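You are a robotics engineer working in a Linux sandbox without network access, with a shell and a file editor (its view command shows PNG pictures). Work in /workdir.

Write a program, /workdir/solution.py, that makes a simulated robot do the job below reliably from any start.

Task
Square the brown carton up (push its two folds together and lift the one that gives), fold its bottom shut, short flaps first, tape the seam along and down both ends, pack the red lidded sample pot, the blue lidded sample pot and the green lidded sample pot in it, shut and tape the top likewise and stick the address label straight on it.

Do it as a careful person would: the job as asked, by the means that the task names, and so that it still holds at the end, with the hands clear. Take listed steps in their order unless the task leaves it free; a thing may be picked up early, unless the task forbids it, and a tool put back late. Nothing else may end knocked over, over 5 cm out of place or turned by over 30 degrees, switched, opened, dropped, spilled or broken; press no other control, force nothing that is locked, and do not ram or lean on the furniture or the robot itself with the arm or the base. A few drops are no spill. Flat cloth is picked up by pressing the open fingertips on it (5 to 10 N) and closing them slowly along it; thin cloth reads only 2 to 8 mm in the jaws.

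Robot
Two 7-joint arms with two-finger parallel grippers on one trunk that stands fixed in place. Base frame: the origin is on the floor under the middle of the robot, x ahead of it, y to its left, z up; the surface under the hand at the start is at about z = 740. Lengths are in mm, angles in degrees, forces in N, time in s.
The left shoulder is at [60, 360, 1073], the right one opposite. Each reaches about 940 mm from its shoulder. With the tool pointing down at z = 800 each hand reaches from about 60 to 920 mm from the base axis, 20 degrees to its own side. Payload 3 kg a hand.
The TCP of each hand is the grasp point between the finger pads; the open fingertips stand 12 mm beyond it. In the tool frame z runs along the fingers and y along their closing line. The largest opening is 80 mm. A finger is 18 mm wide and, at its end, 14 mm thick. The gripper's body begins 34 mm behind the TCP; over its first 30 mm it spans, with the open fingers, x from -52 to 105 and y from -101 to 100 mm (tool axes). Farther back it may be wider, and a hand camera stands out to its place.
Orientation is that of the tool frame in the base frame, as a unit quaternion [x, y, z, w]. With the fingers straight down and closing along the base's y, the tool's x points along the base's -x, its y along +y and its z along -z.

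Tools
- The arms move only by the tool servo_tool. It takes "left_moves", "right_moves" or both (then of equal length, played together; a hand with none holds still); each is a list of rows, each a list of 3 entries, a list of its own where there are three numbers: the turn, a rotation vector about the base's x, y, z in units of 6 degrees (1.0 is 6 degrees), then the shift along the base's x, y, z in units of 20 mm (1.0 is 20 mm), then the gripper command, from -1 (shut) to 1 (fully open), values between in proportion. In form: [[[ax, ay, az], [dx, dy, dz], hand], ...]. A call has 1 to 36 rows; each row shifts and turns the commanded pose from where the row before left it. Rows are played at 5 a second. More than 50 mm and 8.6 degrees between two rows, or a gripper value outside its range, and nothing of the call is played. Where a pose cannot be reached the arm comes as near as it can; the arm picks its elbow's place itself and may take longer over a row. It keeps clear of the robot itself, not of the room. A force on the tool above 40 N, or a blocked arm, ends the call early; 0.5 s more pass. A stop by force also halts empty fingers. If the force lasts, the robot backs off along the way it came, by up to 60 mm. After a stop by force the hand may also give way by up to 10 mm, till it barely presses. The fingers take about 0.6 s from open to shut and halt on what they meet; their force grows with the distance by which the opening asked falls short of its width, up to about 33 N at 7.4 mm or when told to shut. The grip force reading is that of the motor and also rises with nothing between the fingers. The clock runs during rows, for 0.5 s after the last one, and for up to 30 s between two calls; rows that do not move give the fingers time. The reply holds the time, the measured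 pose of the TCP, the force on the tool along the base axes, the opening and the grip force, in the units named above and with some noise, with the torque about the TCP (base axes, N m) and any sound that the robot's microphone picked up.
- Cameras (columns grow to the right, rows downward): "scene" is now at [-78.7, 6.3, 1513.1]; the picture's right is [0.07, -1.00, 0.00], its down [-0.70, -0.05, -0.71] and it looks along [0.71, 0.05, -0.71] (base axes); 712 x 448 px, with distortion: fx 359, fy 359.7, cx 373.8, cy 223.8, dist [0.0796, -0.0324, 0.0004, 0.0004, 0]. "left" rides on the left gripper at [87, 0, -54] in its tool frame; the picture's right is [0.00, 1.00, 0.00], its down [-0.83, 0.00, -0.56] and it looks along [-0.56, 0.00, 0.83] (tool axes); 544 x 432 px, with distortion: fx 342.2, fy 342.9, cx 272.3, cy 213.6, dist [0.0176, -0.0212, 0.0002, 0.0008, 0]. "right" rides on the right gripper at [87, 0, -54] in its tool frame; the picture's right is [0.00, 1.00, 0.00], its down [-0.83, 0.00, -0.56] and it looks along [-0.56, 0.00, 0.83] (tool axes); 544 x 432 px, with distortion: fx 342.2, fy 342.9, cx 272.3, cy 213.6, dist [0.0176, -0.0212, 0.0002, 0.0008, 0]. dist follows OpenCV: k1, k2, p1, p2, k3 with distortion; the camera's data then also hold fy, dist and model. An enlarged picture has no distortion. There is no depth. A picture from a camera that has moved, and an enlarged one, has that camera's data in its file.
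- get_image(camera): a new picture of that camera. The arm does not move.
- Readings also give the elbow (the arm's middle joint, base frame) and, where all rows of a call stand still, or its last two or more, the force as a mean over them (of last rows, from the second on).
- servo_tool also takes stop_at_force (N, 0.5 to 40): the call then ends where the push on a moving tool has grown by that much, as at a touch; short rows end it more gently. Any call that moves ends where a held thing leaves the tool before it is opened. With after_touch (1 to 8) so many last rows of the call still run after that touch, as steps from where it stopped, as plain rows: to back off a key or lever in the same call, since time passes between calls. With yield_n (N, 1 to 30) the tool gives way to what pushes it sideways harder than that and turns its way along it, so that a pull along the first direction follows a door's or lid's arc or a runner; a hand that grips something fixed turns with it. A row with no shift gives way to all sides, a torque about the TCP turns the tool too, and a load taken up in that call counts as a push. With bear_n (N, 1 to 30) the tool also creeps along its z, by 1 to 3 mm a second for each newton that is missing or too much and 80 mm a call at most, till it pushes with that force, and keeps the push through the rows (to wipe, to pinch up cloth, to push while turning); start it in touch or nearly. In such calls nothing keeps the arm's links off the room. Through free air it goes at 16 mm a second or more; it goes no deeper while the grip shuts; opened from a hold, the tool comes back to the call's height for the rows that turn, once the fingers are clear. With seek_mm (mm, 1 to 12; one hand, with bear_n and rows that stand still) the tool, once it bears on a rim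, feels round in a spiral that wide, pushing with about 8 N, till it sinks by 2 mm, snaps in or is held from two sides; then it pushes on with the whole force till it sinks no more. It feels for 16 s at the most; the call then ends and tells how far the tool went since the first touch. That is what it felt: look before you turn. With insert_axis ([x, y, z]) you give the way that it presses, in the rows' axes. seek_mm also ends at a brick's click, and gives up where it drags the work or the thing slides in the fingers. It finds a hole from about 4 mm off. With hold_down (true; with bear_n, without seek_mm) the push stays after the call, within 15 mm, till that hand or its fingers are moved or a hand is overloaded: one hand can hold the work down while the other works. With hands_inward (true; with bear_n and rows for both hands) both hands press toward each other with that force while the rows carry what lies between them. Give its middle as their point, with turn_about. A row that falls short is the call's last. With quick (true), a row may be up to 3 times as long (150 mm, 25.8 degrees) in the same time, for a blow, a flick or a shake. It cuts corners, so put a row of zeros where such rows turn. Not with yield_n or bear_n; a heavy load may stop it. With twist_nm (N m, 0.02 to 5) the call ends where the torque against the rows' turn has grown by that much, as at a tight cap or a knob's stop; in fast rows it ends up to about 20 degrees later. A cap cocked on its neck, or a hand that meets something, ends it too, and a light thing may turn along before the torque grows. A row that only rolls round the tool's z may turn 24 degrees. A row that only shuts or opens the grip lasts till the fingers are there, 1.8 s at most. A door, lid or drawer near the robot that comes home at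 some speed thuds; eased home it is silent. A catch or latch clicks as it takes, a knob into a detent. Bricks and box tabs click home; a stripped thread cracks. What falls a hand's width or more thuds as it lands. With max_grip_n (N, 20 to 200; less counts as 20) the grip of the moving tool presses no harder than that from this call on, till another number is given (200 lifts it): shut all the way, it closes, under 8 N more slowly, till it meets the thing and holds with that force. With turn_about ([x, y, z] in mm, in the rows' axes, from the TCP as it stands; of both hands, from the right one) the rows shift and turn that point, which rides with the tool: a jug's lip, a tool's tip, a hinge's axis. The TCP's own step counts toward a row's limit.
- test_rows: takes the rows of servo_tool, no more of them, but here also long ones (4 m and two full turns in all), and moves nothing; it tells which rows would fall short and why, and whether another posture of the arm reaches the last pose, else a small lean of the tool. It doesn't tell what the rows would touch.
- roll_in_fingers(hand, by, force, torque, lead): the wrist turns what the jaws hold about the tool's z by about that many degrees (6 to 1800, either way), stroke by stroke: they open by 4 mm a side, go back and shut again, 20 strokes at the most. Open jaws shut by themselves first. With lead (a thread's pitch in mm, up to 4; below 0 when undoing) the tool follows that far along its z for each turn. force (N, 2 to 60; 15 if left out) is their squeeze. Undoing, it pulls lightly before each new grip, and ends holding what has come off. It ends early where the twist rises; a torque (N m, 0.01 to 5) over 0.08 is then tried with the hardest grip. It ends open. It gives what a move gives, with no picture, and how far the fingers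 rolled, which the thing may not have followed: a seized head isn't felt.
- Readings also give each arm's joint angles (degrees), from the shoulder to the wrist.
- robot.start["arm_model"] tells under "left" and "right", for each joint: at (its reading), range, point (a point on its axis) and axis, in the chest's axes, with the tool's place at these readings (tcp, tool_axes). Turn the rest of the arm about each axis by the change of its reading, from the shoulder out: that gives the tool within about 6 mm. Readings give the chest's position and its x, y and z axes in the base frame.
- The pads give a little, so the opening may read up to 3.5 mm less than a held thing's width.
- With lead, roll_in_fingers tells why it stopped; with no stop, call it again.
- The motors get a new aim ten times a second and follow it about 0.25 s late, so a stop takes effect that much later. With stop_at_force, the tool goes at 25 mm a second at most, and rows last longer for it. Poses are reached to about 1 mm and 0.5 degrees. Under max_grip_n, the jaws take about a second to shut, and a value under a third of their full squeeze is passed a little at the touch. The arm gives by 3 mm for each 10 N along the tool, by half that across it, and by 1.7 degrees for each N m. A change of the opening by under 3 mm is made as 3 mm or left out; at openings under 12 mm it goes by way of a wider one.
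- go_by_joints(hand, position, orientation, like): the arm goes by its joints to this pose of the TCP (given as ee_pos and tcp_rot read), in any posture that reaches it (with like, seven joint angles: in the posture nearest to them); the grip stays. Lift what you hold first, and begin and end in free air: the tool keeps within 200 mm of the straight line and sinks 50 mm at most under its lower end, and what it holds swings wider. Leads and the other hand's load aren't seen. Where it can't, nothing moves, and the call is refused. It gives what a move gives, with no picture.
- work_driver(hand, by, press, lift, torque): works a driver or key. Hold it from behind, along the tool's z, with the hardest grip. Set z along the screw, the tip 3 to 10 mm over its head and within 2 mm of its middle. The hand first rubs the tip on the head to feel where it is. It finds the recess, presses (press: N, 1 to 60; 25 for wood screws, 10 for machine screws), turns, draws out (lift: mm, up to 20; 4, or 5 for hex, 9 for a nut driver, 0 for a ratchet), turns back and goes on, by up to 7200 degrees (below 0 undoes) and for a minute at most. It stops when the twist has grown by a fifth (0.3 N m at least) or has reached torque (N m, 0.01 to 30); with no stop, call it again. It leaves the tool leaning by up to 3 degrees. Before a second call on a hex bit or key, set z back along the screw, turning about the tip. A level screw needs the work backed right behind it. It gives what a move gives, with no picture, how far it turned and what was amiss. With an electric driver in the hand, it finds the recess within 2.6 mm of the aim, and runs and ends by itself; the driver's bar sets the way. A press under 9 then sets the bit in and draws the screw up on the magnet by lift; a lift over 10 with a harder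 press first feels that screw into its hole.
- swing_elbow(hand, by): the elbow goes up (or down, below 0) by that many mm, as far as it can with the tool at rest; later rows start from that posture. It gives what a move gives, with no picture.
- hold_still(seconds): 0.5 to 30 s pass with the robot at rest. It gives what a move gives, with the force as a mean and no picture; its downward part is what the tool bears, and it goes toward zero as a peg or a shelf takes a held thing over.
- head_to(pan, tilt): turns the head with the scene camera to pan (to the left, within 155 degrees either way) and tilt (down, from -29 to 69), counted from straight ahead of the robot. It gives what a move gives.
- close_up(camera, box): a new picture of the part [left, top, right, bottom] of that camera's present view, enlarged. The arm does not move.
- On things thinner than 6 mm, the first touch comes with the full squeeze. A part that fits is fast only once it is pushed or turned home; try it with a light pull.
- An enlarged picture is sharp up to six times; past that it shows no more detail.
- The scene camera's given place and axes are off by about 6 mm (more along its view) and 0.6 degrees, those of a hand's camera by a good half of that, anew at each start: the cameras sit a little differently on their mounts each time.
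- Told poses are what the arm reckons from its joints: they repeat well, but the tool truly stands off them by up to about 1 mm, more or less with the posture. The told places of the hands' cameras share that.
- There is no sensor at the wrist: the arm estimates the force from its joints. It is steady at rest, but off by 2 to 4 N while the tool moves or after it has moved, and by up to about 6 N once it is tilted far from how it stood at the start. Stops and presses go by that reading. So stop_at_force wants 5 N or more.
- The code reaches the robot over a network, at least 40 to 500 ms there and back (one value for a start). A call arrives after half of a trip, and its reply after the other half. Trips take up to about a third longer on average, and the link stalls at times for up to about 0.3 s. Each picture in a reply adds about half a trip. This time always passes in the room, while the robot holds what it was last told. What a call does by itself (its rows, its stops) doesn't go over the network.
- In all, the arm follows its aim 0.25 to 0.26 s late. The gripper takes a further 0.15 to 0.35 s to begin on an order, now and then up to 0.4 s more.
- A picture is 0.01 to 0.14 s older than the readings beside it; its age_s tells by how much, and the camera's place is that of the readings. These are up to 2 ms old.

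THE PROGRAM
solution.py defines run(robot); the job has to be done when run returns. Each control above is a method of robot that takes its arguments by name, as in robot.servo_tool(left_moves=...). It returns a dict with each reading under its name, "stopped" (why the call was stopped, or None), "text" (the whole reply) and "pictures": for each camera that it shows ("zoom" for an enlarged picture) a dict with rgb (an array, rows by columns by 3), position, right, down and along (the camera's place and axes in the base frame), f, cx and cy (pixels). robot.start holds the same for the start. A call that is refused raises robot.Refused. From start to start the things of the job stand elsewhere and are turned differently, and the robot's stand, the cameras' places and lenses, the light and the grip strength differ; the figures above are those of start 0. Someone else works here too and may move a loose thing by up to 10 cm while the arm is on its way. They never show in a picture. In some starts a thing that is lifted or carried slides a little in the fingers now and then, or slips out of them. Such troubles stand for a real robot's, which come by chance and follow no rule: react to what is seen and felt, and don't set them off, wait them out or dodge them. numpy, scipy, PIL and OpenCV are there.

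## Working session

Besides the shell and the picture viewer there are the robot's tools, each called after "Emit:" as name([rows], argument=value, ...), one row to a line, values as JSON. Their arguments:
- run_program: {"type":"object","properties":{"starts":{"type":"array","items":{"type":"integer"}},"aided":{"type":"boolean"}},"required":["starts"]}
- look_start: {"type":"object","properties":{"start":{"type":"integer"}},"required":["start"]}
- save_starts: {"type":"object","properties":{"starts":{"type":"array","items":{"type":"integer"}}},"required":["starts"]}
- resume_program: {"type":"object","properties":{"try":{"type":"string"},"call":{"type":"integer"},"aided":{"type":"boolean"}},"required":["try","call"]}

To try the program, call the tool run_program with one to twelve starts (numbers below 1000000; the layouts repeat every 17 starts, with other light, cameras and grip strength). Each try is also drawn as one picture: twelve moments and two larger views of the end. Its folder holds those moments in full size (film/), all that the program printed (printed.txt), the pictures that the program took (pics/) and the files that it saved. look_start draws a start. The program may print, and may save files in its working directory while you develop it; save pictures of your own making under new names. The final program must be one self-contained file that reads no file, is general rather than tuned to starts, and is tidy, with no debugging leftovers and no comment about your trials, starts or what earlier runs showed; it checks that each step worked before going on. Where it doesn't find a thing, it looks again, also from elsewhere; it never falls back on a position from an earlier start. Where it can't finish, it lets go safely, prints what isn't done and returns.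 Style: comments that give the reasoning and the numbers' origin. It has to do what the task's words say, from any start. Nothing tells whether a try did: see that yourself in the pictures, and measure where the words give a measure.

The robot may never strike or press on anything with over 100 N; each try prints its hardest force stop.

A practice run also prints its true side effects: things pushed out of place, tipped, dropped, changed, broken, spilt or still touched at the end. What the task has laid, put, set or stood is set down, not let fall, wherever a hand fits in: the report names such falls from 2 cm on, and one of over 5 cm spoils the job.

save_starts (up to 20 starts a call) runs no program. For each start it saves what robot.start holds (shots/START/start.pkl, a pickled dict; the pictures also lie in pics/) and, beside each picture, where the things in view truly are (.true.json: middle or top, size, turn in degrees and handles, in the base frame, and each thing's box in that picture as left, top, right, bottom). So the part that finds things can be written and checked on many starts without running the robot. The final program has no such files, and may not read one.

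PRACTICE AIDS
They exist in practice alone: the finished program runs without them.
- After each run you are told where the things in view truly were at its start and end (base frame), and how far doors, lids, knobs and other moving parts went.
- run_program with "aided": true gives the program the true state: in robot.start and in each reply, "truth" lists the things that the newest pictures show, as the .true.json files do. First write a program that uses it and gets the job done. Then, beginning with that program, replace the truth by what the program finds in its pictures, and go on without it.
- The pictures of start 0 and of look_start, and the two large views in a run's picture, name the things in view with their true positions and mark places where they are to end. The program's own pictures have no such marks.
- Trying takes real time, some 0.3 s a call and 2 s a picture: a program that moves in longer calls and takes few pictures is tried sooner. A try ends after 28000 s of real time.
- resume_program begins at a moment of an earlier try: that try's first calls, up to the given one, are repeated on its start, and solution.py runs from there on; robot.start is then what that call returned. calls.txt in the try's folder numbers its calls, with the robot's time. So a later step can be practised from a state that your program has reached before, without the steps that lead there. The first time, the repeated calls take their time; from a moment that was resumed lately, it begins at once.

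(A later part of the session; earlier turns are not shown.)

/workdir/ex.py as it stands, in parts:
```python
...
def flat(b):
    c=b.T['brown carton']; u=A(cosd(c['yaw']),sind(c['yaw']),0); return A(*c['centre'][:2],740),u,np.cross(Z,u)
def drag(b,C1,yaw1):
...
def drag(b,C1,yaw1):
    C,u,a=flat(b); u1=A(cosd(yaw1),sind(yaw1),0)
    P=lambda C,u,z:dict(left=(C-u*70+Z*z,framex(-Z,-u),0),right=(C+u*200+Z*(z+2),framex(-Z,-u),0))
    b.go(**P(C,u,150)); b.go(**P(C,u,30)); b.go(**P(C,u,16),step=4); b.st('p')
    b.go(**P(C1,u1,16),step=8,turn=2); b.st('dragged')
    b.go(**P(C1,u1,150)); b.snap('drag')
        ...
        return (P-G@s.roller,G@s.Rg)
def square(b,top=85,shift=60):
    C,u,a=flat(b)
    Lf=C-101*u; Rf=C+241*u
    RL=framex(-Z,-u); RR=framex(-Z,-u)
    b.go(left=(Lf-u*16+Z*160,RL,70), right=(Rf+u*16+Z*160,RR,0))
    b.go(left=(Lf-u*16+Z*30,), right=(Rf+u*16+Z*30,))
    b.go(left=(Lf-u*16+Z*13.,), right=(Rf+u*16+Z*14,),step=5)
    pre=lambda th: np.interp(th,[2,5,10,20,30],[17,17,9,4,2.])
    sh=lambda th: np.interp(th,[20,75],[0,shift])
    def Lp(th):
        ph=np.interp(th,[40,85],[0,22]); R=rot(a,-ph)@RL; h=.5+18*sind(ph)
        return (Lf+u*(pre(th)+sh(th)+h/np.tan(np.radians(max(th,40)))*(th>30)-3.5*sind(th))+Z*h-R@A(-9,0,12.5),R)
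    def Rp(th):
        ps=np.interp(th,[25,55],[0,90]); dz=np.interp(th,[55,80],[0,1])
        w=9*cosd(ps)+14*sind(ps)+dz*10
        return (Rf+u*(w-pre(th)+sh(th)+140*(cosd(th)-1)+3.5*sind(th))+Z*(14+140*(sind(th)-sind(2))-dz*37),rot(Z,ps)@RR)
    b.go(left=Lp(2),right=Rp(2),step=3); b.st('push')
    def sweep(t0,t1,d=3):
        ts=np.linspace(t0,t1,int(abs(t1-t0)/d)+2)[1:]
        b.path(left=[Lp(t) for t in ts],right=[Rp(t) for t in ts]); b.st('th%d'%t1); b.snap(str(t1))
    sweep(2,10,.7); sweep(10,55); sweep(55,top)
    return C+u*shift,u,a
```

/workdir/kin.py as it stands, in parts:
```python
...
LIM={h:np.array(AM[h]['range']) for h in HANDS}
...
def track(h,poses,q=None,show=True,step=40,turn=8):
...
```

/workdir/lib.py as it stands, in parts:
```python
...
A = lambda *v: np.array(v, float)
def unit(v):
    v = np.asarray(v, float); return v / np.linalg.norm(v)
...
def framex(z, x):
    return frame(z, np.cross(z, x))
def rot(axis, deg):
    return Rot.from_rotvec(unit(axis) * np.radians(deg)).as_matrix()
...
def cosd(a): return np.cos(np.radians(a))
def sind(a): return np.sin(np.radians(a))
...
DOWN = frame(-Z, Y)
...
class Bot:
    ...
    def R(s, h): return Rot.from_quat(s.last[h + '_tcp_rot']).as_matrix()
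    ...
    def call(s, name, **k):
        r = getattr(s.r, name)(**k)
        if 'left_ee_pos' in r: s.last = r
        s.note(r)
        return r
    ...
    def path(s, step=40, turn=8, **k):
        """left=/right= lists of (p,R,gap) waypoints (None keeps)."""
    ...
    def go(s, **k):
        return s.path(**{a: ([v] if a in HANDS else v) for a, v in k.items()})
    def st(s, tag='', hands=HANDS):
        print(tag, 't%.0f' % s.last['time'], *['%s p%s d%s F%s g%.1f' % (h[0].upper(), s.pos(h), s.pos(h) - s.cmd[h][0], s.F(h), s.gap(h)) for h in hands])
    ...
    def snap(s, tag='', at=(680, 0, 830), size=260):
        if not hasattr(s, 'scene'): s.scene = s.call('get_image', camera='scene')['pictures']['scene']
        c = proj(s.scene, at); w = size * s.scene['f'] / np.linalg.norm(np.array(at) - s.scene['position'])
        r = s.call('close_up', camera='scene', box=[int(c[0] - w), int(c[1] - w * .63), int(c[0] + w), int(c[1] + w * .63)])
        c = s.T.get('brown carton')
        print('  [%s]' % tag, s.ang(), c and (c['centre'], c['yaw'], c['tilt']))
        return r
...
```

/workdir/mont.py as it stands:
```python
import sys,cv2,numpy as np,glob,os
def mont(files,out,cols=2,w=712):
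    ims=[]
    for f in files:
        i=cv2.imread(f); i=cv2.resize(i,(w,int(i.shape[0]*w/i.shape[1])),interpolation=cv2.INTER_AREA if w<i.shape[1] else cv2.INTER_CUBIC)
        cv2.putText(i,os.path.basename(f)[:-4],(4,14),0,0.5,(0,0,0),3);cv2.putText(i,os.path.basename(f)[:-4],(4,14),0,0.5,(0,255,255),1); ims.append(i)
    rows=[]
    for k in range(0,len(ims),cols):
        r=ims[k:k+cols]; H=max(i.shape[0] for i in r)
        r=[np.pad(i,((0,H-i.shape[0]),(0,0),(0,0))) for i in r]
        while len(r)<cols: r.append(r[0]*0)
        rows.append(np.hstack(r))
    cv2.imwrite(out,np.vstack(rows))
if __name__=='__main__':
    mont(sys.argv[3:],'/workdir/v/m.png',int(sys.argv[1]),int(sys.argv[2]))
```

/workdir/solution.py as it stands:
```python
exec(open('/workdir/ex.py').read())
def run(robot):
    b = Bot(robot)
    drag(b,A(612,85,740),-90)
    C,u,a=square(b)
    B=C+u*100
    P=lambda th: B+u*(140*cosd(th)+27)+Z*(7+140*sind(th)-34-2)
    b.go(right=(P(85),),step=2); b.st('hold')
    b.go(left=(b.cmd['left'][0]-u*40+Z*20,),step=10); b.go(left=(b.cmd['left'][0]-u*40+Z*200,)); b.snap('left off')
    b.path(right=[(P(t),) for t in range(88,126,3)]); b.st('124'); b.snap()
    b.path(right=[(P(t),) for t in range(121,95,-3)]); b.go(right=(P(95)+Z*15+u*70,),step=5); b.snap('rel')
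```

View /workdir/start0/pics/000_scene.png

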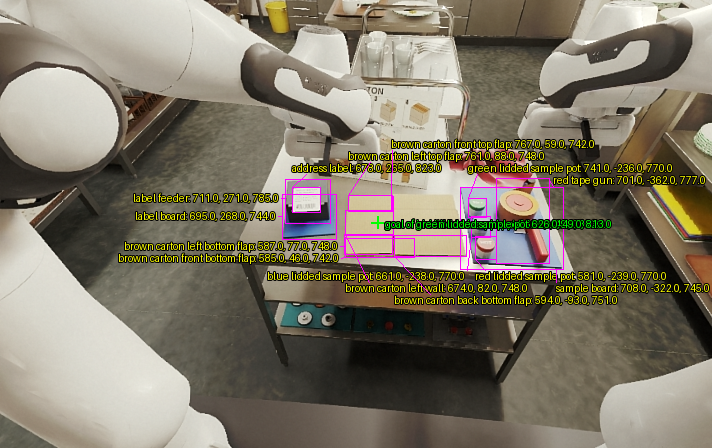

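```bash
cd /workdir; cat runs/014_start2/printed.txt | tail -30; ./lm 3 480 zoom; cat runs/011_start2/solution.py; tail -20 runs/011_start2/printed.txt
```

```text
p t5 L p[665.7 146.  760.8] d[ 0.2 -0.5  4.8] F[-4.5  3.2  9.4] g0.0 R p[ 699.  -120.8  764.1] d[0.6 0.7 6.1] F[-5.8 -1.1 12.8] g0.0
dragged t8 L p[614.7 154.7 760.8] d[ 2.7 -0.3  4.8] F[2.3 4.1 8.2] g0.0 R p[ 615.3 -114.4  764.3] d[3.3 0.6 6.3] F[ 4.8  0.3 10.6] g0.0
  [drag] bbf=0 btf=0 bw=178 fbf=0.1 lbf=0 ltf=0 lw=2 rbf=-0 rtf=0 rw=2 ([612.0, 85.0, 742.0], -90.0, 0)
push t16 L p[613.1 193.  753.6] d[ 1.1 14.9  0.6] F[-2.7 31.8  3.2] g70.1 R p[ 614.  -163.5  753.4] d[  2.  -15.5  -0.6] F[ -2.4 -32.8   2.6] g0.0
th10 t19 L p[612.8 193.5 753.5] d[0.8 6.9 0.5] F[ 0.2 16.2  0.7] g70.1 R p[ 612.8 -161.7  772. ] d[ 0.8 -7.2 -1.4] F[ -0.6 -15.6  -0.1] g0.0
  [10] bbf=0 bw=170.4 fbf=0.1 ftf=0.1 lbf=0 ltf=0 lw=9.6 rbf=-0 rtf=-0 rw=9.6 ([613.0, 85.0, 742.0], -90.0, 0)
th55 t25 L p[611.2 158.7 753.3] d[-0.8  1.5 -0.7] F[-2.3  5.7  0.2] g70.1 R p[ 613.  -150.9  864.2] d[ 1.  -1.6  0.4] F[ 0.9 -5.8  2.7] g0.0
  [55] btf=0 bw=124.2 fbf=0.1 ftf=0.1 lbf=0 ltf=0 lw=55.8 rbf=-0 rtf=-0 rw=55.8 ([604.0, 45.0, 743.0], -94.0, 0)
   STOP in row 11 (right hand): the force on the tool passed its limit at 4
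th85 t28 L p[611.  146.5 754.5] d[0. 0. 0.] F[-1.7 -2.   3.7] g70.1 R p[ 618.4 -131.8  868.3] d[0. 0. 0.] F[ 0.8 -1.8  0.4] g0.0
  [85] btf=0 bw=108.8 fbf=0.1 ftf=0.4 lbf=0 ltf=0 lw=71.2 rbf=-0 rtf=-0 rw=71.2 ([607.0, 32.0, 743.0], -92.0, 0)
   STOP in row 12 (right hand): the force on the tool passed its limit at 4
hold t31 L p[612.9 149.4 754.6] d[1.9 2.9 0.1] F[-1.5  3.1  1.4] g70.1 R p[ 619.6 -123.5  870.6] d[0. 0. 0.] F[-0.7 -4.   1.1] g0.0
  [left off] bbf=0 btf=0 bw=150.3 lbf=0 ltf=0 lw=29.7 rbf=-0 rtf=-0 rw=29.7 ([605.0, 92.0, 742.0], -90.0, 0)
124 t37 L p[611.8 228.7 973.8] d[ 0.8  2.2 -0.7] F[-0.5  2.   0.6] g70.1 R p[611.3 -22.5 826.7] d[-0.7  1.2 -0.4] F[-1.2 -1.  -0.9] g0.0
  [] bbf=0 btf=0 bw=151.8 fbf=0.2 ftf=0.3 ltf=0 lw=28.2 rbf=-0 rtf=-0 rw=28.2 ([605.0, 92.0, 742.0], -90.0, 0)
  [rel] bbf=0 btf=0 bw=151.8 ltf=0 lw=28.2 rbf=-0 rtf=-0 rw=28.2 ([605.0, 92.0, 742.0], -90.0, 0)
exec(open('/workdir/ex.py').read())
def run(robot):
    b = Bot(robot)
    drag(b,A(612,85,740),-90)
    C,u,a=flat(b)
    Lf=C-101*u; Rf=C+241*u
    RL=framex(-Z,-u); RR=framex(-Z,-u)
    b.go(left=(Lf-u*16+Z*160,RL,70), right=(Rf+u*16+Z*160,RR,70))
    b.go(left=(Lf-u*16+Z*30,), right=(Rf+u*16+Z*30,))
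    b.go(left=(Lf-u*16+Z*13.,), right=(Rf+u*16+Z*14,),step=5)
    pre=lambda th: np.interp(th,[2,5,10,20,30],[17,17,9,4,2.5])
    Lp=lambda th: Lf-u*(9-pre(th))+Z*13
    Rp=lambda th: Rf+u*(9-pre(th)+140*(cosd(th)-1))+Z*(14+140*(sind(th)-sind(2)))
    b.go(left=(Lp(2),),right=(Rp(2),),step=3); b.st('push')
    def sweep(t0,t1,d=3):
        ts=np.linspace(t0,t1,int(abs(t1-t0)/d)+2)[1:]
        b.path(left=[(Lp(t),) for t in ts],right=[(Rp(t),) for t in ts]); b.st('th%d'%t1); b.snap(str(t1))
    sweep(2,10,.7); sweep(10,30); sweep(30,60)
    b.go(left=(b.cmd['left'][0]+u*3+Z*3,rot(a,-20)@RL))
    Lp=lambda th: None
    sweep(60,90); sweep(90,97)
    b.go(right=(b.cmd['right'][0]+u*70,),step=8); b.st(); b.snap('rel')
    b.call('hold_still',seconds=10); b.snap('later')
p t5 L p[665.7 146.  760.8] d[ 0.2 -0.5  4.8] F[-4.5  3.2  9.4] g0.0 R p[ 699.  -120.8  764.1] d[0.6 0.7 6.1] F[-5.8 -1.1 12.8] g0.0
dragged t8 L p[614.7 154.7 760.8] d[ 2.7 -0.3  4.8] F[2.3 4.1 8.2] g0.0 R p[ 615.3 -114.4  764.3] d[3.3 0.6 6.3] F[ 4.8  0.3 10.6] g0.0
  [drag] bbf=0 btf=0 bw=178 fbf=0.1 lbf=0 ltf=0 lw=2 rbf=-0 rtf=0 rw=2 ([612.0, 85.0, 742.0], -90.0, 0)
push t16 L p[613.5 193.4 753.4] d[ 1.5 15.4  0.4] F[-1.6 34.4  2.4] g70.1 R p[ 613.7 -163.2  753. ] d[  1.7 -15.3  -1. ] F[ -2.8 -32.4   3.7] g70.1
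th10 t19 L p[612.6 193.7 753.3] d[0.6 7.7 0.3] F[-1.7 18.3  0.1] g70.1 R p[ 612.6 -161.6  771.6] d[ 0.6 -7.7 -1.8] F[ -1.3 -17.3   0.1] g70.1
  [10] bbf=0 btf=0 bw=170.4 ftf=0.1 lbf=0 ltf=0 lw=9.6 rbf=-0 rtf=-0 rw=9.6 ([613.0, 85.0, 742.0], -90.0, 0)
th30 t21 L p[612.5 196.4 753. ] d[0.5 3.9 0. ] F[-1.1 11.4  1.6] g70.1 R p[ 612.2 -147.3  818.3] d[ 0.2 -3.6 -0.8] F[-1.1 -8.5 -0.3] g70.1
  [30] bbf=0 bw=152.9 fbf=0.1 ftf=0.1 lbf=0 ltf=0 lw=27.1 rbf=-0 rtf=-0 rw=27.1 ([612.0, 87.0, 744.0], -90.0, 1)
th60 t24 L p[613.9 200.4 756.4] d[1.9 7.9 3.4] F[-2.4 21.5  4.6] g70.1 R p[613.  -99.5 870.1] d[ 1.  -7.  -0.3] F[ -2.5 -17.    1. ] g69.8
  [60] bbf=0 btf=0 bw=120.6 fbf=0.1 lbf=0 ltf=0 lw=59.4 rbf=-0 rtf=-0 rw=59.4 ([614.0, 83.0, 742.0], -90.0, 0)
th90 t28 L p[614.2 199.2 754.8] d[ 2.2  9.7 -1.2] F[-0.8 26.2 -5.6] g70.1 R p[614.9 -33.8 889.5] d[  2.9 -11.3   0.4] F[ -1.3 -26.3   5.4] g69.8
  [90] bbf=-0 btf=-0 bw=82.2 ftf=0.1 lbf=0 ltf=0 lw=97.8 rbf=-0 rtf=-0 rw=97.8 ([615.0, 43.0, 766.0], -90.0, 12)
   STOP in row 3 (right hand): the force on the tool passed its limit at 41
th97 t30 L p[617.2 205.9 755.7] d[0. 0. 0.] F[ 0.9  8.8 -3. ] g70.1 R p[616.9 -29.8 888.1] d[0. 0. 0.] F[-2.8 -9.8  0.9] g70.1
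  [97] bbf=-0 btf=-0 bw=93 fbf=0.1 lbf=0 ltf=0 lw=87.1 rbf=-0 rtf=-0 rw=87.1 ([618.0, 66.0, 762.0], -90.0, 11)
 t32 L p[616.3 205.5 755.3] d[-0.9 -0.4 -0.4] F[-1.6  1.6 -0.3] g70.1 R p[616.2 -94.8 889.1] d[-0.7  5.   1. ] F[-0.4  1.4 -1.4] g69.8
  [rel] bbf=-0 btf=-0 bw=135.6 fbf=0.1 lbf=0 ltf=0 lw=44.4 rbf=-0 rtf=-0 rw=44.4 ([617.0, 89.0, 742.0], -90.0, 0)
  [later] bbf=-0 btf=-0 bw=135.6 fbf=0.1 lbf=0 ltf=0 lw=44.4 rbf=-0 rtf=-0 rw=44.4 ([617.0, 89.0, 742.0], -90.0, 0)
```

View /workdir/v/m.png

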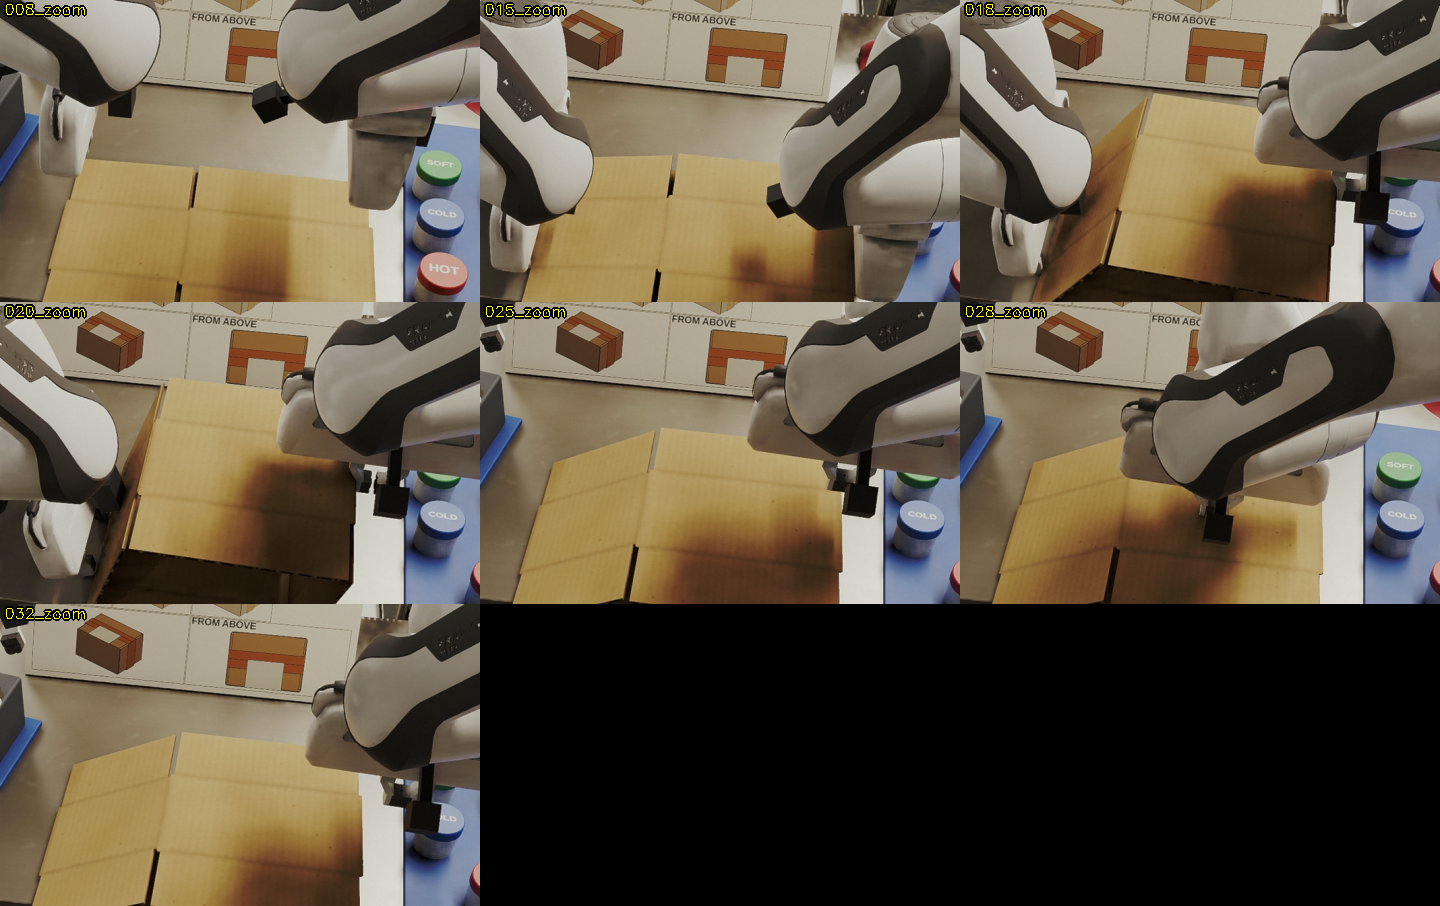

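```bash
cd /workdir; python3 - <<'E'
s=open('ex.py').read()
i=s.index('def square(')
s=s[:i]+'''def square(b,top=90,shift=40):
    C,u,a=flat(b)
    Lf=C-101*u; Rf=C+241*u
    RL=framex(-Z,-u); RR=framex(-Z,-u)
    b.go(left=(Lf-u*16+Z*160,RL,70), right=(Rf+u*16+Z*160,RR,70))
    b.go(left=(Lf-u*16+Z*30,), right=(Rf+u*16+Z*30,))
    b.go(left=(Lf-u*16+Z*13.,), right=(Rf+u*16+Z*14,),step=5)
    pre=lambda th: np.interp(th,[2,5,10,20,30],[17,17,9,4,2.])
    sh=lambda th: np.interp(th,[20,75],[0,shift])
    def Lp(th):
        ph=np.interp(th,[40,85],[0,25]); R=rot(a,-ph)@RL; h=.5+18*sind(ph)
        return (Lf+u*(pre(th)+sh(th)+h/np.tan(np.radians(max(th,40)))*(th>30)-3.5*sind(th))+Z*h-R@A(-9,0,12.5),R)
    def Rp(th):
        return (Rf+u*(9-pre(th)+sh(th)+140*(cosd(th)-1)+3.5*sind(th))+Z*(14+140*(sind(th)-sind(2))),RR)
    b.go(left=Lp(2),right=Rp(2),step=3); b.st('push')
    def sweep(t0,t1,d=3):
        ts=np.linspace(t0,t1,int(abs(t1-t0)/d)+2)[1:]
        b.path(left=[Lp(t) for t in ts],right=[Rp(t) for t in ts]); b.st('th%d'%t1)
    sweep(2,10,.7); sweep(10,55); sweep(55,top); b.snap('top')
    b.path(right=[(Rp(t)[0]+u*(top-t)*.15,) for t in np.arange(top-4,35,-4)]); b.snap('rel')
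    b.go(left=(b.cmd['left'][0]-u*15+Z*10,),right=(b.cmd['right'][0]+u*10+Z*20,),step=10)
    b.go(left=(b.cmd['left'][0]-u*15+Z*230,RL),right=([560,-300,1020],DOWN))
'''
open('ex.py','w').write(s)
E
cat > solution.py <<'E'
exec(open('/workdir/ex.py').read())
def run(robot):
    b = Bot(robot)
    drag(b,A(612,85,740),-90)
    square(b); b.snap('done')
    C,u,a=flat(b); th=b.T['left wall']['now']
    G=C+u*140*cosd(th)+Z*(2+140*sind(th))-a*(126-22)
    print('G',G)
    Rp=lambda ph: rot(Y,-ph)@framex(-Z,Y)
    b.path(left=[([520,G[1],1020],Rp(0),40),([480,G[1],970],Rp(45)),(G-a*60,Rp(90))]); b.st('pre',('left',)); print(b.last['left_joint angles'])
    b.call('get_image',camera='left')
    b.go(left=(G,),step=10); b.go(left=(None,None,0)); b.st('grip',('left',)); b.snap('grip')
    b.go(left=(G+Z*30,),step=5); b.snap('up30')
    b.go(left=(G+Z*100,),step=8); b.snap('up100')
    b.go(left=(A(640,G[1],1040),Rp(0)),step=10,turn=3); b.snap('hang'); b.st()
E
```

```text
(no output)
```

Emit:
run_program(starts=[2], aided=true)

```text
start 2: the program ran to its end; ended at 52 s after 31 calls; force stops 0; side effects: wc carton back bottom is still touched; picture: runs/015_start2/film.png
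truly, at the start (base frame, mm): brown carton middle [674.0, 77.0, 742.0], turned -83.0 degrees; red lidded sample pot middle [582.0, -216.0, 770.0], turned -93.0 degrees; brown carton inside top [624.0, 71.0, 813.0], turned -83.0 degrees; blue lidded sample pot middle [662.0, -220.0, 770.0], turned -93.0 degrees; green lidded sample pot middle [741.0, -224.0, 770.0], turned -93.0 degrees; address label middle [712.0, 337.0, 823.0], turned -101.0 degrees; red tape gun middle [694.0, -347.0, 777.0], turned -3.0 degrees; sample board middle [703.0, -308.0, 744.0], turned -93.0 degrees; brown carton left bottom flap middle [583.0, 97.0, 748.0], turned to 0.0 degrees (shut 90.0, open 0.0); label feeder middle [745.0, 331.0, 785.0], turned -101.0 degrees; brown carton left wall middle [670.0, 107.0, 748.0], turned to 2.0 degrees (shut 90.0, open 0.0); brown carton front bottom flap middle [583.0, 66.0, 742.0], turned to 0.0 degrees (shut 90.0, open 0.0); brown carton right bottom flap middle [607.0, -102.0, 744.0], turned to -0.0 degrees (shut 90.0, open 0.0); brown carton back bottom flap middle [600.0, -73.0, 751.0], turned to 0.0 degrees (shut 90.0, open 0.0); label board middle [729.0, 334.0, 744.0], turned -101.0 degrees; brown carton right wall middle [694.0, -92.0, 744.0], turned to 2.0 degrees (shut 90.0, open 0.0)
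truly, at the end (base frame, mm): brown carton middle [538.0, 34.0, 934.0], turned -90.0 degrees; red lidded sample pot middle [582.0, -216.0, 770.0], turned -93.0 degrees; blue lidded sample pot middle [662.0, -220.0, 770.0], turned -93.0 degrees; green lidded sample pot middle [741.0, -224.0, 770.0], turned -93.0 degrees; address label middle [712.0, 337.0, 823.0], turned -101.0 degrees; brown carton back bottom flap middle [640.0, -66.0, 1026.0], turned to -1.3 degrees (shut 90.0, open 0.0); brown carton right bottom flap middle [586.0, -118.0, 1019.0], turned to -0.0 degrees (shut 90.0, open 0.0); brown carton back wall middle [642.0, -64.0, 935.0], turned to 134.2 degrees (shut 90.0, open 0.0); brown carton right wall middle [589.0, -117.0, 932.0], turned to 45.8 degrees (shut 90.0, open 0.0); brown carton front bottom flap middle [535.0, 31.0, 1025.0], turned to 0.1 degrees (shut 90.0, open 0.0); brown carton left bottom flap middle [588.0, 84.0, 1024.0], turned to 0.0 degrees (shut 90.0, open 0.0); brown carton left wall middle [591.0, 86.0, 937.0], turned to 45.8 degrees (shut 90.0, open 0.0); brown carton back top flap middle [645.0, -62.0, 844.0], turned to -0.0 degrees (shut 90.0, open 0.0); brown carton right top flap middle [592.0, -114.0, 845.0], turned to -0.0 degrees (shut 90.0, open 0.0); brown carton front top flap middle [541.0, 36.0, 842.0], turned to 0.1 degrees (shut 90.0, open 0.0); brown carton left top flap middle [594.0, 88.0, 849.0], turned to 0.0 degrees (shut 90.0, open 0.0)
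truly, parts that move: brown carton left bottom flap turns from 90 (shut) to 0 (open) degrees: 0 at the start, 0 to 0 on the way, 0 at the end; brown carton left wall turns from 90 (shut) to 0 (open) degrees: 2 at the start, 2 to 87 on the way, 45.8 at the end; brown carton front bottom flap turns from 90 (shut) to 0 (open) degrees: 0 at the start, 0 to 0.1 on the way, 0.1 at the end; brown carton right bottom flap turns from 90 (shut) to 0 (open) degrees: -0 at the start, -0 to -0 on the way, -0 at the end; brown carton back bottom flap turns from 90 (shut) to 0 (open) degrees: 0 at the start, -1.3 to 1.1 on the way, -1.3 at the end; brown carton right wall turns from 90 (shut) to 0 (open) degrees: 2 at the start, 2 to 87 on the way, 45.8 at the end; brown carton back wall turns from 90 (shut) to 0 (open) degrees: 178 at the start, 93 to 178 on the way, 134.2 at the end; brown carton left top flap turns from 90 (shut) to 0 (open) degrees: 0 at the start, 0 to 0 on the way, 0 at the end
p t5 L p[665.3 146.4 760.9] d[-0.2 -0.1  4.9] F[-3.9  3.5  8.7] g0.0 R p[ 698.7 -120.8  764. ] d[0.3 0.7 6. ] F[-6.1 -1.9 14.8] g0.0
dragged t8 L p[615.2 154.5 760.8] d[ 3.2 -0.5  4.8] F[2.4 3.1 7.7] g0.0 R p[ 615.2 -114.9  764.3] d[3.2 0.1 6.3] F[ 3.5 -1.9 10.4] g0.0
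  [drag] bbf=0 btf=0 bw=178 fbf=0.1 lbf=0 ltf=0 lw=2 rbf=-0 rtf=-0 rw=2 ([613.0, 85.0, 742.0], -90.0, 0)
push t16 L p[614.4 193.5 752.9] d[ 1.4 15.4 -0.1] F[-2.8 31.4  3.4] g70.1 R p[ 614.2 -163.1  753.8] d[  1.2 -15.1  -0.2] F[ -3.1 -32.2   3. ] g70.1
th10 t19 L p[613.9 193.5 752.9] d[ 0.9  6.9 -0.1] F[-1.4 15.7  0.9] g70.1 R p[ 613.5 -161.9  771.7] d[ 0.5 -7.4 -1.7] F[ -1.4 -15.9  -1. ] g70.1
th55 t23 L p[613.  171.8 754.3] d[0.  1.8 0.1] F[-2.4  4.1 -0.8] g70.1 R p[ 612.7 -132.5  863.9] d[-0.3 -0.9  0.1] F[-1.3 -4.3  0.2] g69.8
th90 t26 L p[613.7 164.6 755. ] d[ 0.7  3.7 -0.6] F[-0.6  9.6 -3.9] g70.1 R p[613.5 -70.4 889.4] d[ 0.5 -3.9  0.3] F[-1.8 -9.6  2.3] g69.8
  [top] bbf=-0 btf=-0 bw=93 fbf=0.1 lbf=0 ltf=0 lw=87 rbf=-0 rtf=-0 rw=87 ([614.0, 25.0, 763.0], -90.0, 12)
  [rel] bbf=-0 bw=131.2 fbf=0.1 ftf=0.1 lbf=0 ltf=0 lw=48.8 rbf=-0 rtf=-0 rw=48.8 ([616.0, 47.0, 742.0], -89.0, 0)
  [done] bbf=-0 bw=143.7 fbf=0.1 ftf=0.1 lbf=0 ltf=0 lw=36.3 rbf=-0 ([616.0, 50.0, 742.0], -89.0, 0)
G [514.  -64.6 824.9]
pre t38 L p[453.5 -66.8 826.3] d[-0.5 -1.1  1.4] F[-1.6  1.3 -0.1] g40.0
[46.2, 42.1, 18.6, 125.8, -122.2, 93.7, 72.2]
grip t41 L p[513.8 -64.9 825.8] d[-0.2 -0.3  0.9] F[-2.  -0.8  0.1] g3.2
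  [grip] bbf=0.2 btf=-0 bw=145 fbf=0.1 ftf=0.1 lbf=0 lw=35 rbf=-0 rtf=-0 rw=35 ([617.0, 51.0, 742.0], -89.0, 0)
  [up30] bbf=1.1 btf=-0 bw=135 fbf=0.1 ftf=0.1 lbf=0 lw=45 rbf=-0 rtf=-0 rw=45 ([614.0, 34.0, 750.0], -89.0, 2)
  [up100] bbf=1.1 btf=-0 bw=134.7 fbf=0.1 ftf=0.1 lbf=0 lw=45.3 rbf=-0 rtf=-0 rw=45.3 ([614.0, 34.0, 820.0], -89.0, 1)
  [hang] bbf=-1.3 btf=-0 bw=134.2 fbf=0.1 ftf=0.1 lbf=0 lw=45.8 rbf=-0 rtf=-0 rw=45.8 ([538.0, 33.0, 934.0], -90.0, 88)
 t52 L p[ 639.6  -65.4 1039.4] d[-0.4 -0.8 -0.6] F[-1.7  1.  -0.7] g3.2 R p[ 559.9 -298.9 1019. ] d[-0.1  1.1 -1. ] F[-1.5  0.3 -1.2] g69.8
```

```bash
cd /workdir; cat runs/015_start2/calls.txt | cut -c1-110; ls runs/015_start2/film runs/015_start2/pics; python3 mont.py 3 520 $(ls runs/015_start2/pics/*zoom.png | tail -6)
```

```text
1 2.8 s servo_tool
2 4.1 s servo_tool
3 5.4 s servo_tool
4 8.2 s servo_tool
5 9.6 s servo_tool
6 9.6 s get_image
7 9.7 s close_up
8 11.2 s servo_tool
9 12.6 s servo_tool
10 14.0 s servo_tool
11 16.1 s servo_tool
12 19.1 s servo_tool
13 22.9 s servo_tool
14 25.8 s servo_tool
15 25.9 s close_up
16 29.1 s servo_tool
17 29.1 s close_up
18 30.3 s servo_tool
19 33.3 s servo_tool
20 33.3 s close_up
21 37.7 s servo_tool
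22 37.8 s get_image
23 39.6 s servo_tool
24 41.0 s servo_tool
25 41.0 s close_up
26 42.8 s servo_tool
27 42.9 s close_up
28 45.3 s servo_tool
29 45.4 s close_up
30 52.0 s servo_tool
31 52.0 s close_up
runs/015_start2/film:
00_0s.png
01_5s.png
02_10s.png
03_10s.png
04_16s.png
05_23s.png
06_29s.png
07_38s.png
08_43s.png
09_43s.png
10_52s.png
11_52s.png

runs/015_start2/pics:
000_left.json
000_left.png
000_right.json
000_right.png
000_scene.json
000_scene.png
007_scene.json
007_scene.png
008_zoom.json
008_zoom.png
018_zoom.json
018_zoom.png
021_zoom.json
021_zoom.png
024_zoom.json
024_zoom.png
027_left.json
027_left.png
030_zoom.json
030_zoom.png
033_zoom.json
033_zoom.png
035_zoom.json
035_zoom.png
038_zoom.json
038_zoom.png
```

View /workdir/runs/015_start2/film.png

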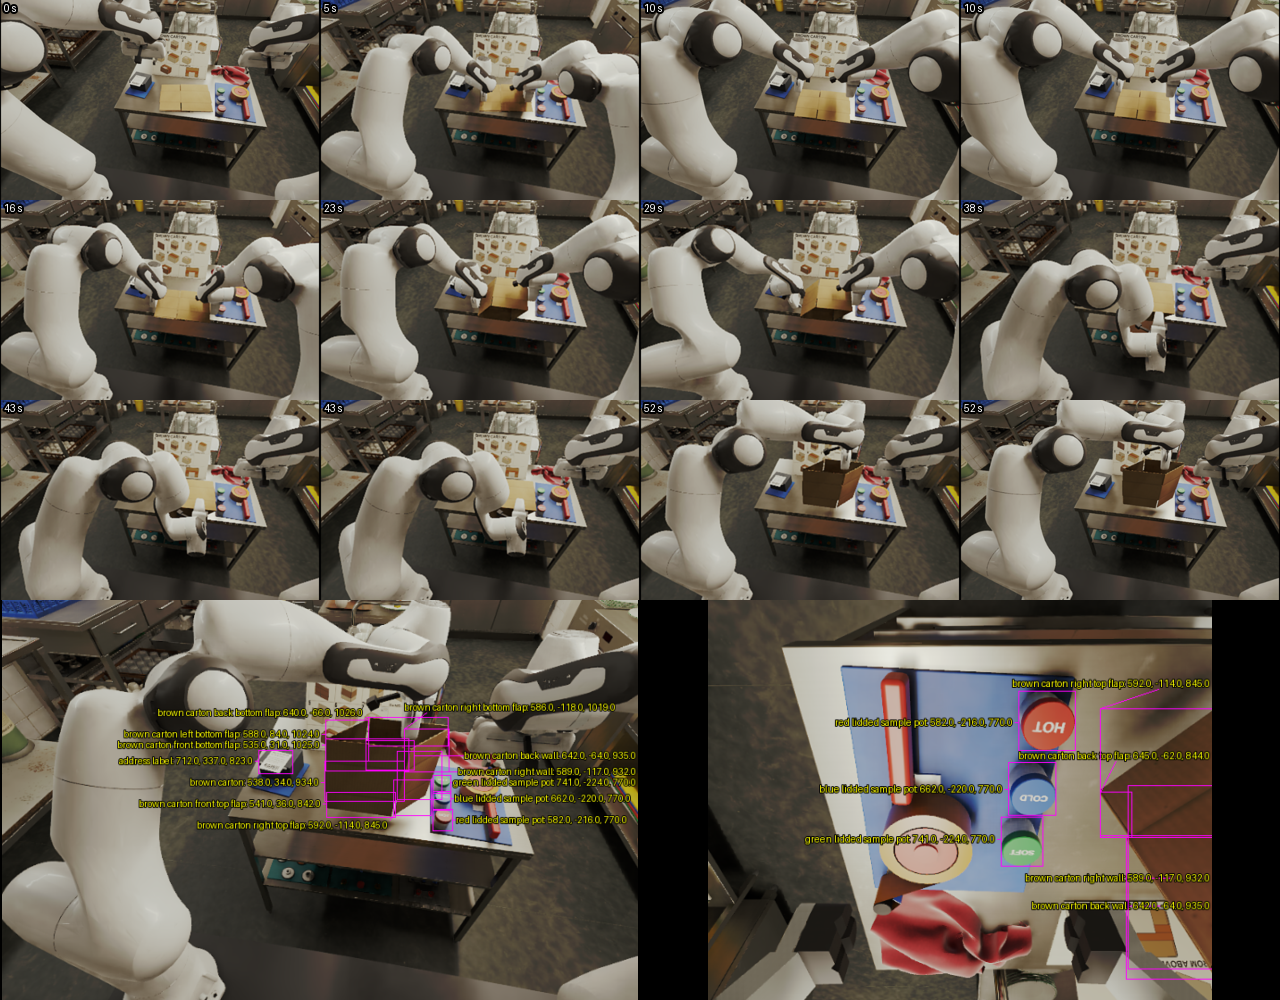

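```bash
cd /workdir; cat > /tmp/k.py <<'E'
exec(open('/workdir/kin.py').read())
print(LIM['right'].T)
for sx in (1,-1):
  for h,s in (('right',1),('left',-1)):
    print(h,'camera',('up' if sx>0 else 'down'))
    R0=framex(-Z,Y*s*sx)
    track(h,[([600,-250*s,1050],R0),([640,-150*s,950],rot(X,45*s)@R0),([640,-70*s,925],rot(X,60*s)@R0),([640,-70*s,860],rot(X,90*s)@R0)])
E
python3 /tmp/k.py
```

```text
[[-164.  -99. -164.    6. -164.  -33. -209.]
 [ 164.   99.  164.  174.  164.  179.  119.]]
right camera up
r [ 600. -250. 1050.] [ 13.   2.  -1. 120.   0.  59. 101.] err 0.0 margin 18(j7) elbow [ 150. -341. 1386.]
r [ 640. -150.  950.] [  9.  20.   2. 116.  59.  53.  60.] err 0.0 margin 58(j4) elbow [ 241. -328. 1343.]
r [640. -70. 925.] [ 12.  28.   3. 112.  78.  57.  48.] err 0.0 margin 62(j4) elbow [ 273. -309. 1315.]
r [640. -70. 860.] [  6.  46.   3. 105.  96.  84.  29.] err 0.0 margin 53(j2) elbow [ 343. -326. 1232.]
left camera up
l [ 600.  250. 1050.] [ 13.   2.  -1. 120.   0.  59. 101.] err 0.0 margin 18(j7) elbow [ 150.  341. 1386.]
l [640. 150. 950.] [  9.  20.   2. 116.  59.  53.  60.] err 0.0 margin 58(j4) elbow [ 242.  328. 1343.]
l [640.  70. 925.] [ 12.  28.   3. 112.  78.  57.  48.] err 0.0 margin 62(j4) elbow [ 273.  309. 1315.]
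l [640.  70. 860.] [  6.  46.   3. 105.  96.  84.  29.] err 0.0 margin 53(j2) elbow [ 343.  326. 1232.]
right camera down
r [ 600. -250. 1050.] [ 11.   2.   1. 120.  -0.  59. -78.] err 0.0 margin 54(j4) elbow [ 150. -342. 1386.]
r [ 640. -150.  950.] [   8.   20.    3.  116.   59.   53. -120.] err 0.0 margin 58(j4) elbow [ 242. -330. 1343.]
r [640. -70. 925.] [  12.   28.    4.  112.   78.   57. -132.] err 0.0 margin 62(j4) elbow [ 273. -310. 1315.]
r [640. -70. 860.] [   6.   46.    3.  105.   96.   84. -151.] err 0.0 margin 53(j2) elbow [ 343. -326. 1232.]
left camera down
l [ 600.  250. 1050.] [ 11.   2.   1. 120.  -0.  59. -78.] err 0.0 margin 54(j4) elbow [ 150.  342. 1386.]
l [640. 150. 950.] [   8.   20.    3.  116.   59.   53. -120.] err 0.0 margin 58(j4) elbow [ 242.  330. 1343.]
l [640.  70. 925.] [  12.   28.    4.  112.   78.   57. -132.] err 0.0 margin 62(j4) elbow [ 273.  309. 1315.]
l [640.  70. 860.] [   6.   46.    3.  105.   96.   84. -151.] err 0.0 margin 53(j2) elbow [ 343.  326. 1232.]
```

```bash
cd /workdir; cat >> ex.py <<'E'
def stand(b,xf=570,y0=50,g=45):
    C,u,a=flat(b)
    G=C-u*g+Z*2.5-a*(126-20)
    Rp=lambda ph: rot(Y,-ph)@framex(-Z,Y)
    b.path(left=[([520,G[1],1020],Rp(0),24),([470,G[1],950],Rp(45)),([420,G[1],830],Rp(90)),(G-a*50,)]); b.st('pre',('left',)); print(b.last['left_joint angles'])
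    b.go(left=(G,),step=10); b.go(left=(None,None,0)); b.st('grip',('left',))
    b.go(left=(G+Z*30,),step=8)
    b.path(left=[(A(505,y0+g,880),Rp(65)),(A(540,y0+g,970),Rp(30)),(A(xf,y0+g,1000),Rp(0))],step=15,turn=4); b.snap('hang',(640,0,900))
    b.go(left=(A(xf,y0+g,973),),step=4); b.st('down',('left',))
E
cat > solution.py <<'E'
exec(open('/workdir/ex.py').read())
def run(robot):
    b = Bot(robot); b.snap()
    xf,y0=570,50
    stand(b,xf,y0)
    S=lambda t='':(b.st(t),b.snap(t,(640,0,900),220))
    R0=framex(-Z,Y); R=rot(X,55)@R0
    tip=lambda y,z,R=R: (A(xf+70,y,z)-R@A(0,0,12),R)
    b.path(right=[([600,-280,1050],framex(-Z,unit(Y-X)),50),([620,-280,1050],R0),tip(y0-215,968)]); S('pre')
    b.go(right=tip(y0-110,968),step=8); S('sq')
    for ph in (20,45,70,90):
        r=50
        b.go(right=tip(y0-100+r*sind(ph)-3*cosd(ph),918+r*cosd(ph)+8*sind(ph)),step=4); S('f%d'%ph)
    b.path(right=[tip(y0-100,975),tip(y0-200,990)],step=8); S('rel')
E
```

```text
(no output)
```

Emit:
resume_program(try="015_start2", call=19, aided=true)

```text
start 2: the program ran to its end; ended at 74 s after 23 calls; force stops 5, the hardest at 48 N; side effects: wc carton front bottom is still touched; picture: runs/016_start2/film.png
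truly, at the start (base frame, mm): brown carton middle [674.0, 77.0, 742.0], turned -83.0 degrees; red lidded sample pot middle [582.0, -216.0, 770.0], turned -93.0 degrees; brown carton inside top [624.0, 71.0, 813.0], turned -83.0 degrees; blue lidded sample pot middle [662.0, -220.0, 770.0], turned -93.0 degrees; green lidded sample pot middle [741.0, -224.0, 770.0], turned -93.0 degrees; address label middle [712.0, 337.0, 823.0], turned -101.0 degrees; red tape gun middle [694.0, -347.0, 777.0], turned -3.0 degrees; sample board middle [703.0, -308.0, 744.0], turned -93.0 degrees; brown carton left bottom flap middle [583.0, 97.0, 748.0], turned to 0.0 degrees (shut 90.0, open 0.0); label feeder middle [745.0, 331.0, 785.0], turned -101.0 degrees; brown carton left wall middle [670.0, 107.0, 748.0], turned to 2.0 degrees (shut 90.0, open 0.0); brown carton front bottom flap middle [583.0, 66.0, 742.0], turned to 0.0 degrees (shut 90.0, open 0.0); brown carton right bottom flap middle [607.0, -102.0, 744.0], turned to -0.0 degrees (shut 90.0, open 0.0); brown carton back bottom flap middle [600.0, -73.0, 751.0], turned to 0.0 degrees (shut 90.0, open 0.0); label board middle [729.0, 334.0, 744.0], turned -101.0 degrees; brown carton right wall middle [694.0, -92.0, 744.0], turned to 2.0 degrees (shut 90.0, open 0.0)
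truly, at the end (base frame, mm): brown carton middle [562.0, 107.0, 866.0], turned -92.0 degrees; red lidded sample pot middle [582.0, -216.0, 770.0], turned -93.0 degrees; brown carton inside top [633.0, 105.0, 918.0], turned -92.0 degrees; blue lidded sample pot middle [662.0, -220.0, 770.0], turned -93.0 degrees; green lidded sample pot middle [741.0, -224.0, 770.0], turned -93.0 degrees; address label middle [712.0, 337.0, 823.0], turned -101.0 degrees; brown carton front bottom flap middle [563.0, 107.0, 958.0], turned to 5.6 degrees (shut 90.0, open 0.0); brown carton left bottom flap middle [612.0, 155.0, 955.0], turned to -2.0 degrees (shut 90.0, open 0.0); brown carton left wall middle [614.0, 155.0, 868.0], turned to 42.0 degrees (shut 90.0, open 0.0); brown carton right bottom flap middle [606.0, -46.0, 955.0], turned to 5.3 degrees (shut 90.0, open 0.0); brown carton back bottom flap middle [656.0, 0.0, 960.0], turned to -2.1 degrees (shut 90.0, open 0.0); brown carton right wall middle [605.0, -48.0, 868.0], turned to 42.0 degrees (shut 90.0, open 0.0); brown carton left top flap middle [617.0, 155.0, 780.0], turned to -1.4 degrees (shut 90.0, open 0.0); brown carton front top flap middle [565.0, 107.0, 775.0], turned to 1.5 degrees (shut 90.0, open 0.0); brown carton back wall middle [657.0, 0.0, 869.0], turned to 138.0 degrees (shut 90.0, open 0.0); brown carton right top flap middle [608.0, -48.0, 780.0], turned to -0.0 degrees (shut 90.0, open 0.0)
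truly, parts that move: brown carton left bottom flap turns from 90 (shut) to 0 (open) degrees: 0 at the start, -2 to 0 on the way, -2 at the end; brown carton left wall turns from 90 (shut) to 0 (open) degrees: 2 at the start, 2 to 87 on the way, 42 at the end; brown carton front bottom flap turns from 90 (shut) to 0 (open) degrees: 0 at the start, -2.1 to 6.7 on the way, 5.6 at the end; brown carton right bottom flap turns from 90 (shut) to 0 (open) degrees: -0 at the start, -0 to 17.3 on the way, 5.3 at the end; brown carton back bottom flap turns from 90 (shut) to 0 (open) degrees: 0 at the start, -7.7 to 1.7 on the way, -2.1 at the end; brown carton right wall turns from 90 (shut) to 0 (open) degrees: 2 at the start, 2 to 87 on the way, 42 at the end; brown carton back wall turns from 90 (shut) to 0 (open) degrees: 178 at the start, 93 to 178 on the way, 138 at the end; brown carton left top flap turns from 90 (shut) to 0 (open) degrees: 0 at the start, -1.5 to 0 on the way, -1.4 at the end
5 -0.4] F[-1.3 -0.1 -0.1] g24.3
[-75.6, -64.8, 141.5, 133.7, -102.9, 58.0, 107.5]
grip t41 L p[507.8  93.2 741.7] d[-1.4  0.1 -0.8] F[-7.1 -0.9  1.3] g3.2
  [hang] bbf=-0 btf=-0 bw=144.1 fbf=-2.1 ftf=0.2 lbf=0 ltf=0 lw=35.9 rbf=-0 rw=35.9 ([569.0, 52.0, 890.0], -90.0, 92)
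down t50 L p[571.4  95.1 975.6] d[1.4 0.1 2.6] F[-1.9  3.8  4.8] g3.2
pre t54 L p[571.5  95.1 975.3] d[1.5 0.1 2.3] F[-0.8  4.1  3.4] g3.2 R p[ 639.6 -175.4  976.1] d[-0.4 -0.6  1.2] F[-1.6  0.8 -2.6] g49.9
  [pre] bbf=-0 bw=143.4 fbf=0.3 ftf=0.2 lbf=0 ltf=0 lw=36.6 rbf=-0 rtf=-0 rw=36.6 ([572.0, 50.0, 867.0], -90.0, 90)
   STOP in row 14 (left hand): the force on the tool passed its limit at 40
sq t58 L p[571.6 113.8 974.7] d[ 1.6 18.8  1.7] F[-1.7 10.3  1.8] g3.2 R p[ 648.6 -100.3  976.7] d[0. 0. 0.] F[ 0.2 -5.3 -1.1] g48.3
  [sq] bbf=1.7 bw=137.4 fbf=0.9 ftf=1.4 lbf=0 ltf=0 lw=42.6 rbf=0.8 rtf=-0 rw=42.6 ([571.0, 69.0, 867.0], -89.0, 90)
   STOP in row 12 (right hand): the force on the tool passed its limit at 4
f20 t61 L p[571.2 129.  974.3] d[ 1.2 34.   1.3] F[-4.4  9.4  0.8] g3.2 R p[651.6 -81.8 979.5] d[0. 0. 0.] F[ 0.3 -6.7 -2.2] g49.0
  [f20] bbf=-0.7 bw=134.6 fbf=2.9 ftf=0.2 lbf=-1.3 ltf=0 lw=45.4 rbf=3.9 rtf=-0 rw=45.4 ([570.0, 85.0, 866.0], -90.0, 90)
   STOP in row 14 (right hand): the force on the tool passed its limit at 4
f45 t65 L p[568.3 141.2 974. ] d[-1.7 46.2  1. ] F[-6.3 13.2  4.9] g3.2 R p[654.6 -61.8 979.9] d[0. 0. 0.] F[ 4.8 -7.5  0.4] g49.3
  [f45] bbf=-5.7 bw=128.8 fbf=5.4 ftf=1.9 lbf=-1.3 ltf=0 lw=51.2 rbf=12.1 rtf=-0 rw=51.2 ([565.0, 97.0, 866.0], -92.0, 89)
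   STOP in row 12 (right hand): the force on the tool passed its limit at 4
f70 t68 L p[565.9 148.9 973.6] d[-4.1 53.9  0.6] F[-5.4 10.   3.7] g3.2 R p[656.1 -46.3 977.3] d[0. 0. 0.] F[ 4.1 -6.5  0.3] g49.9
  [f70] bbf=-7.7 bw=123.3 fbf=6.7 ftf=3.4 lbf=-1.4 ltf=-1.4 lw=56.7 rbf=17.3 rtf=-0 rw=56.7 ([561.0, 106.0, 866.0], -93.0, 89)
   STOP in row 9 (right hand): the force on the tool passed its limit at 48
f90 t70 L p[565.2 152.3 973.8] d[-4.8 57.3  0.8] F[-1.8  6.5  5. ] g3.2 R p[656.6 -42.4 970.9] d[0. 0. 0.] F[ 2.9 -3.2 -1. ] g51.5
  [f90] bbf=-7 bw=121.6 fbf=5.9 ftf=3.5 lbf=-1.4 ltf=-1.5 lw=58.4 rbf=17 rtf=-0 rw=58.4 ([558.0, 109.0, 866.0], -93.0, 90)
rel t74 L p[565.7 150.  973.6] d[-4.3 55.   0.6] F[0.2 1.8 4.7] g3.2 R p[ 638.3 -157.9  996.3] d[-1.7  1.9 -0.6] F[-1.9  4.6 -3.8] g49.9
  [rel] bbf=-2.1 bw=138 fbf=5.6 ftf=1.5 lbf=-2 ltf=-1.4 lw=42 rbf=5.3 rtf=-0 rw=42 ([562.0, 107.0, 866.0], -92.0, 89)
```

```bash
cd /workdir; ./lm 3 520 zoom '2,7p'
```

```text
(no output)
```

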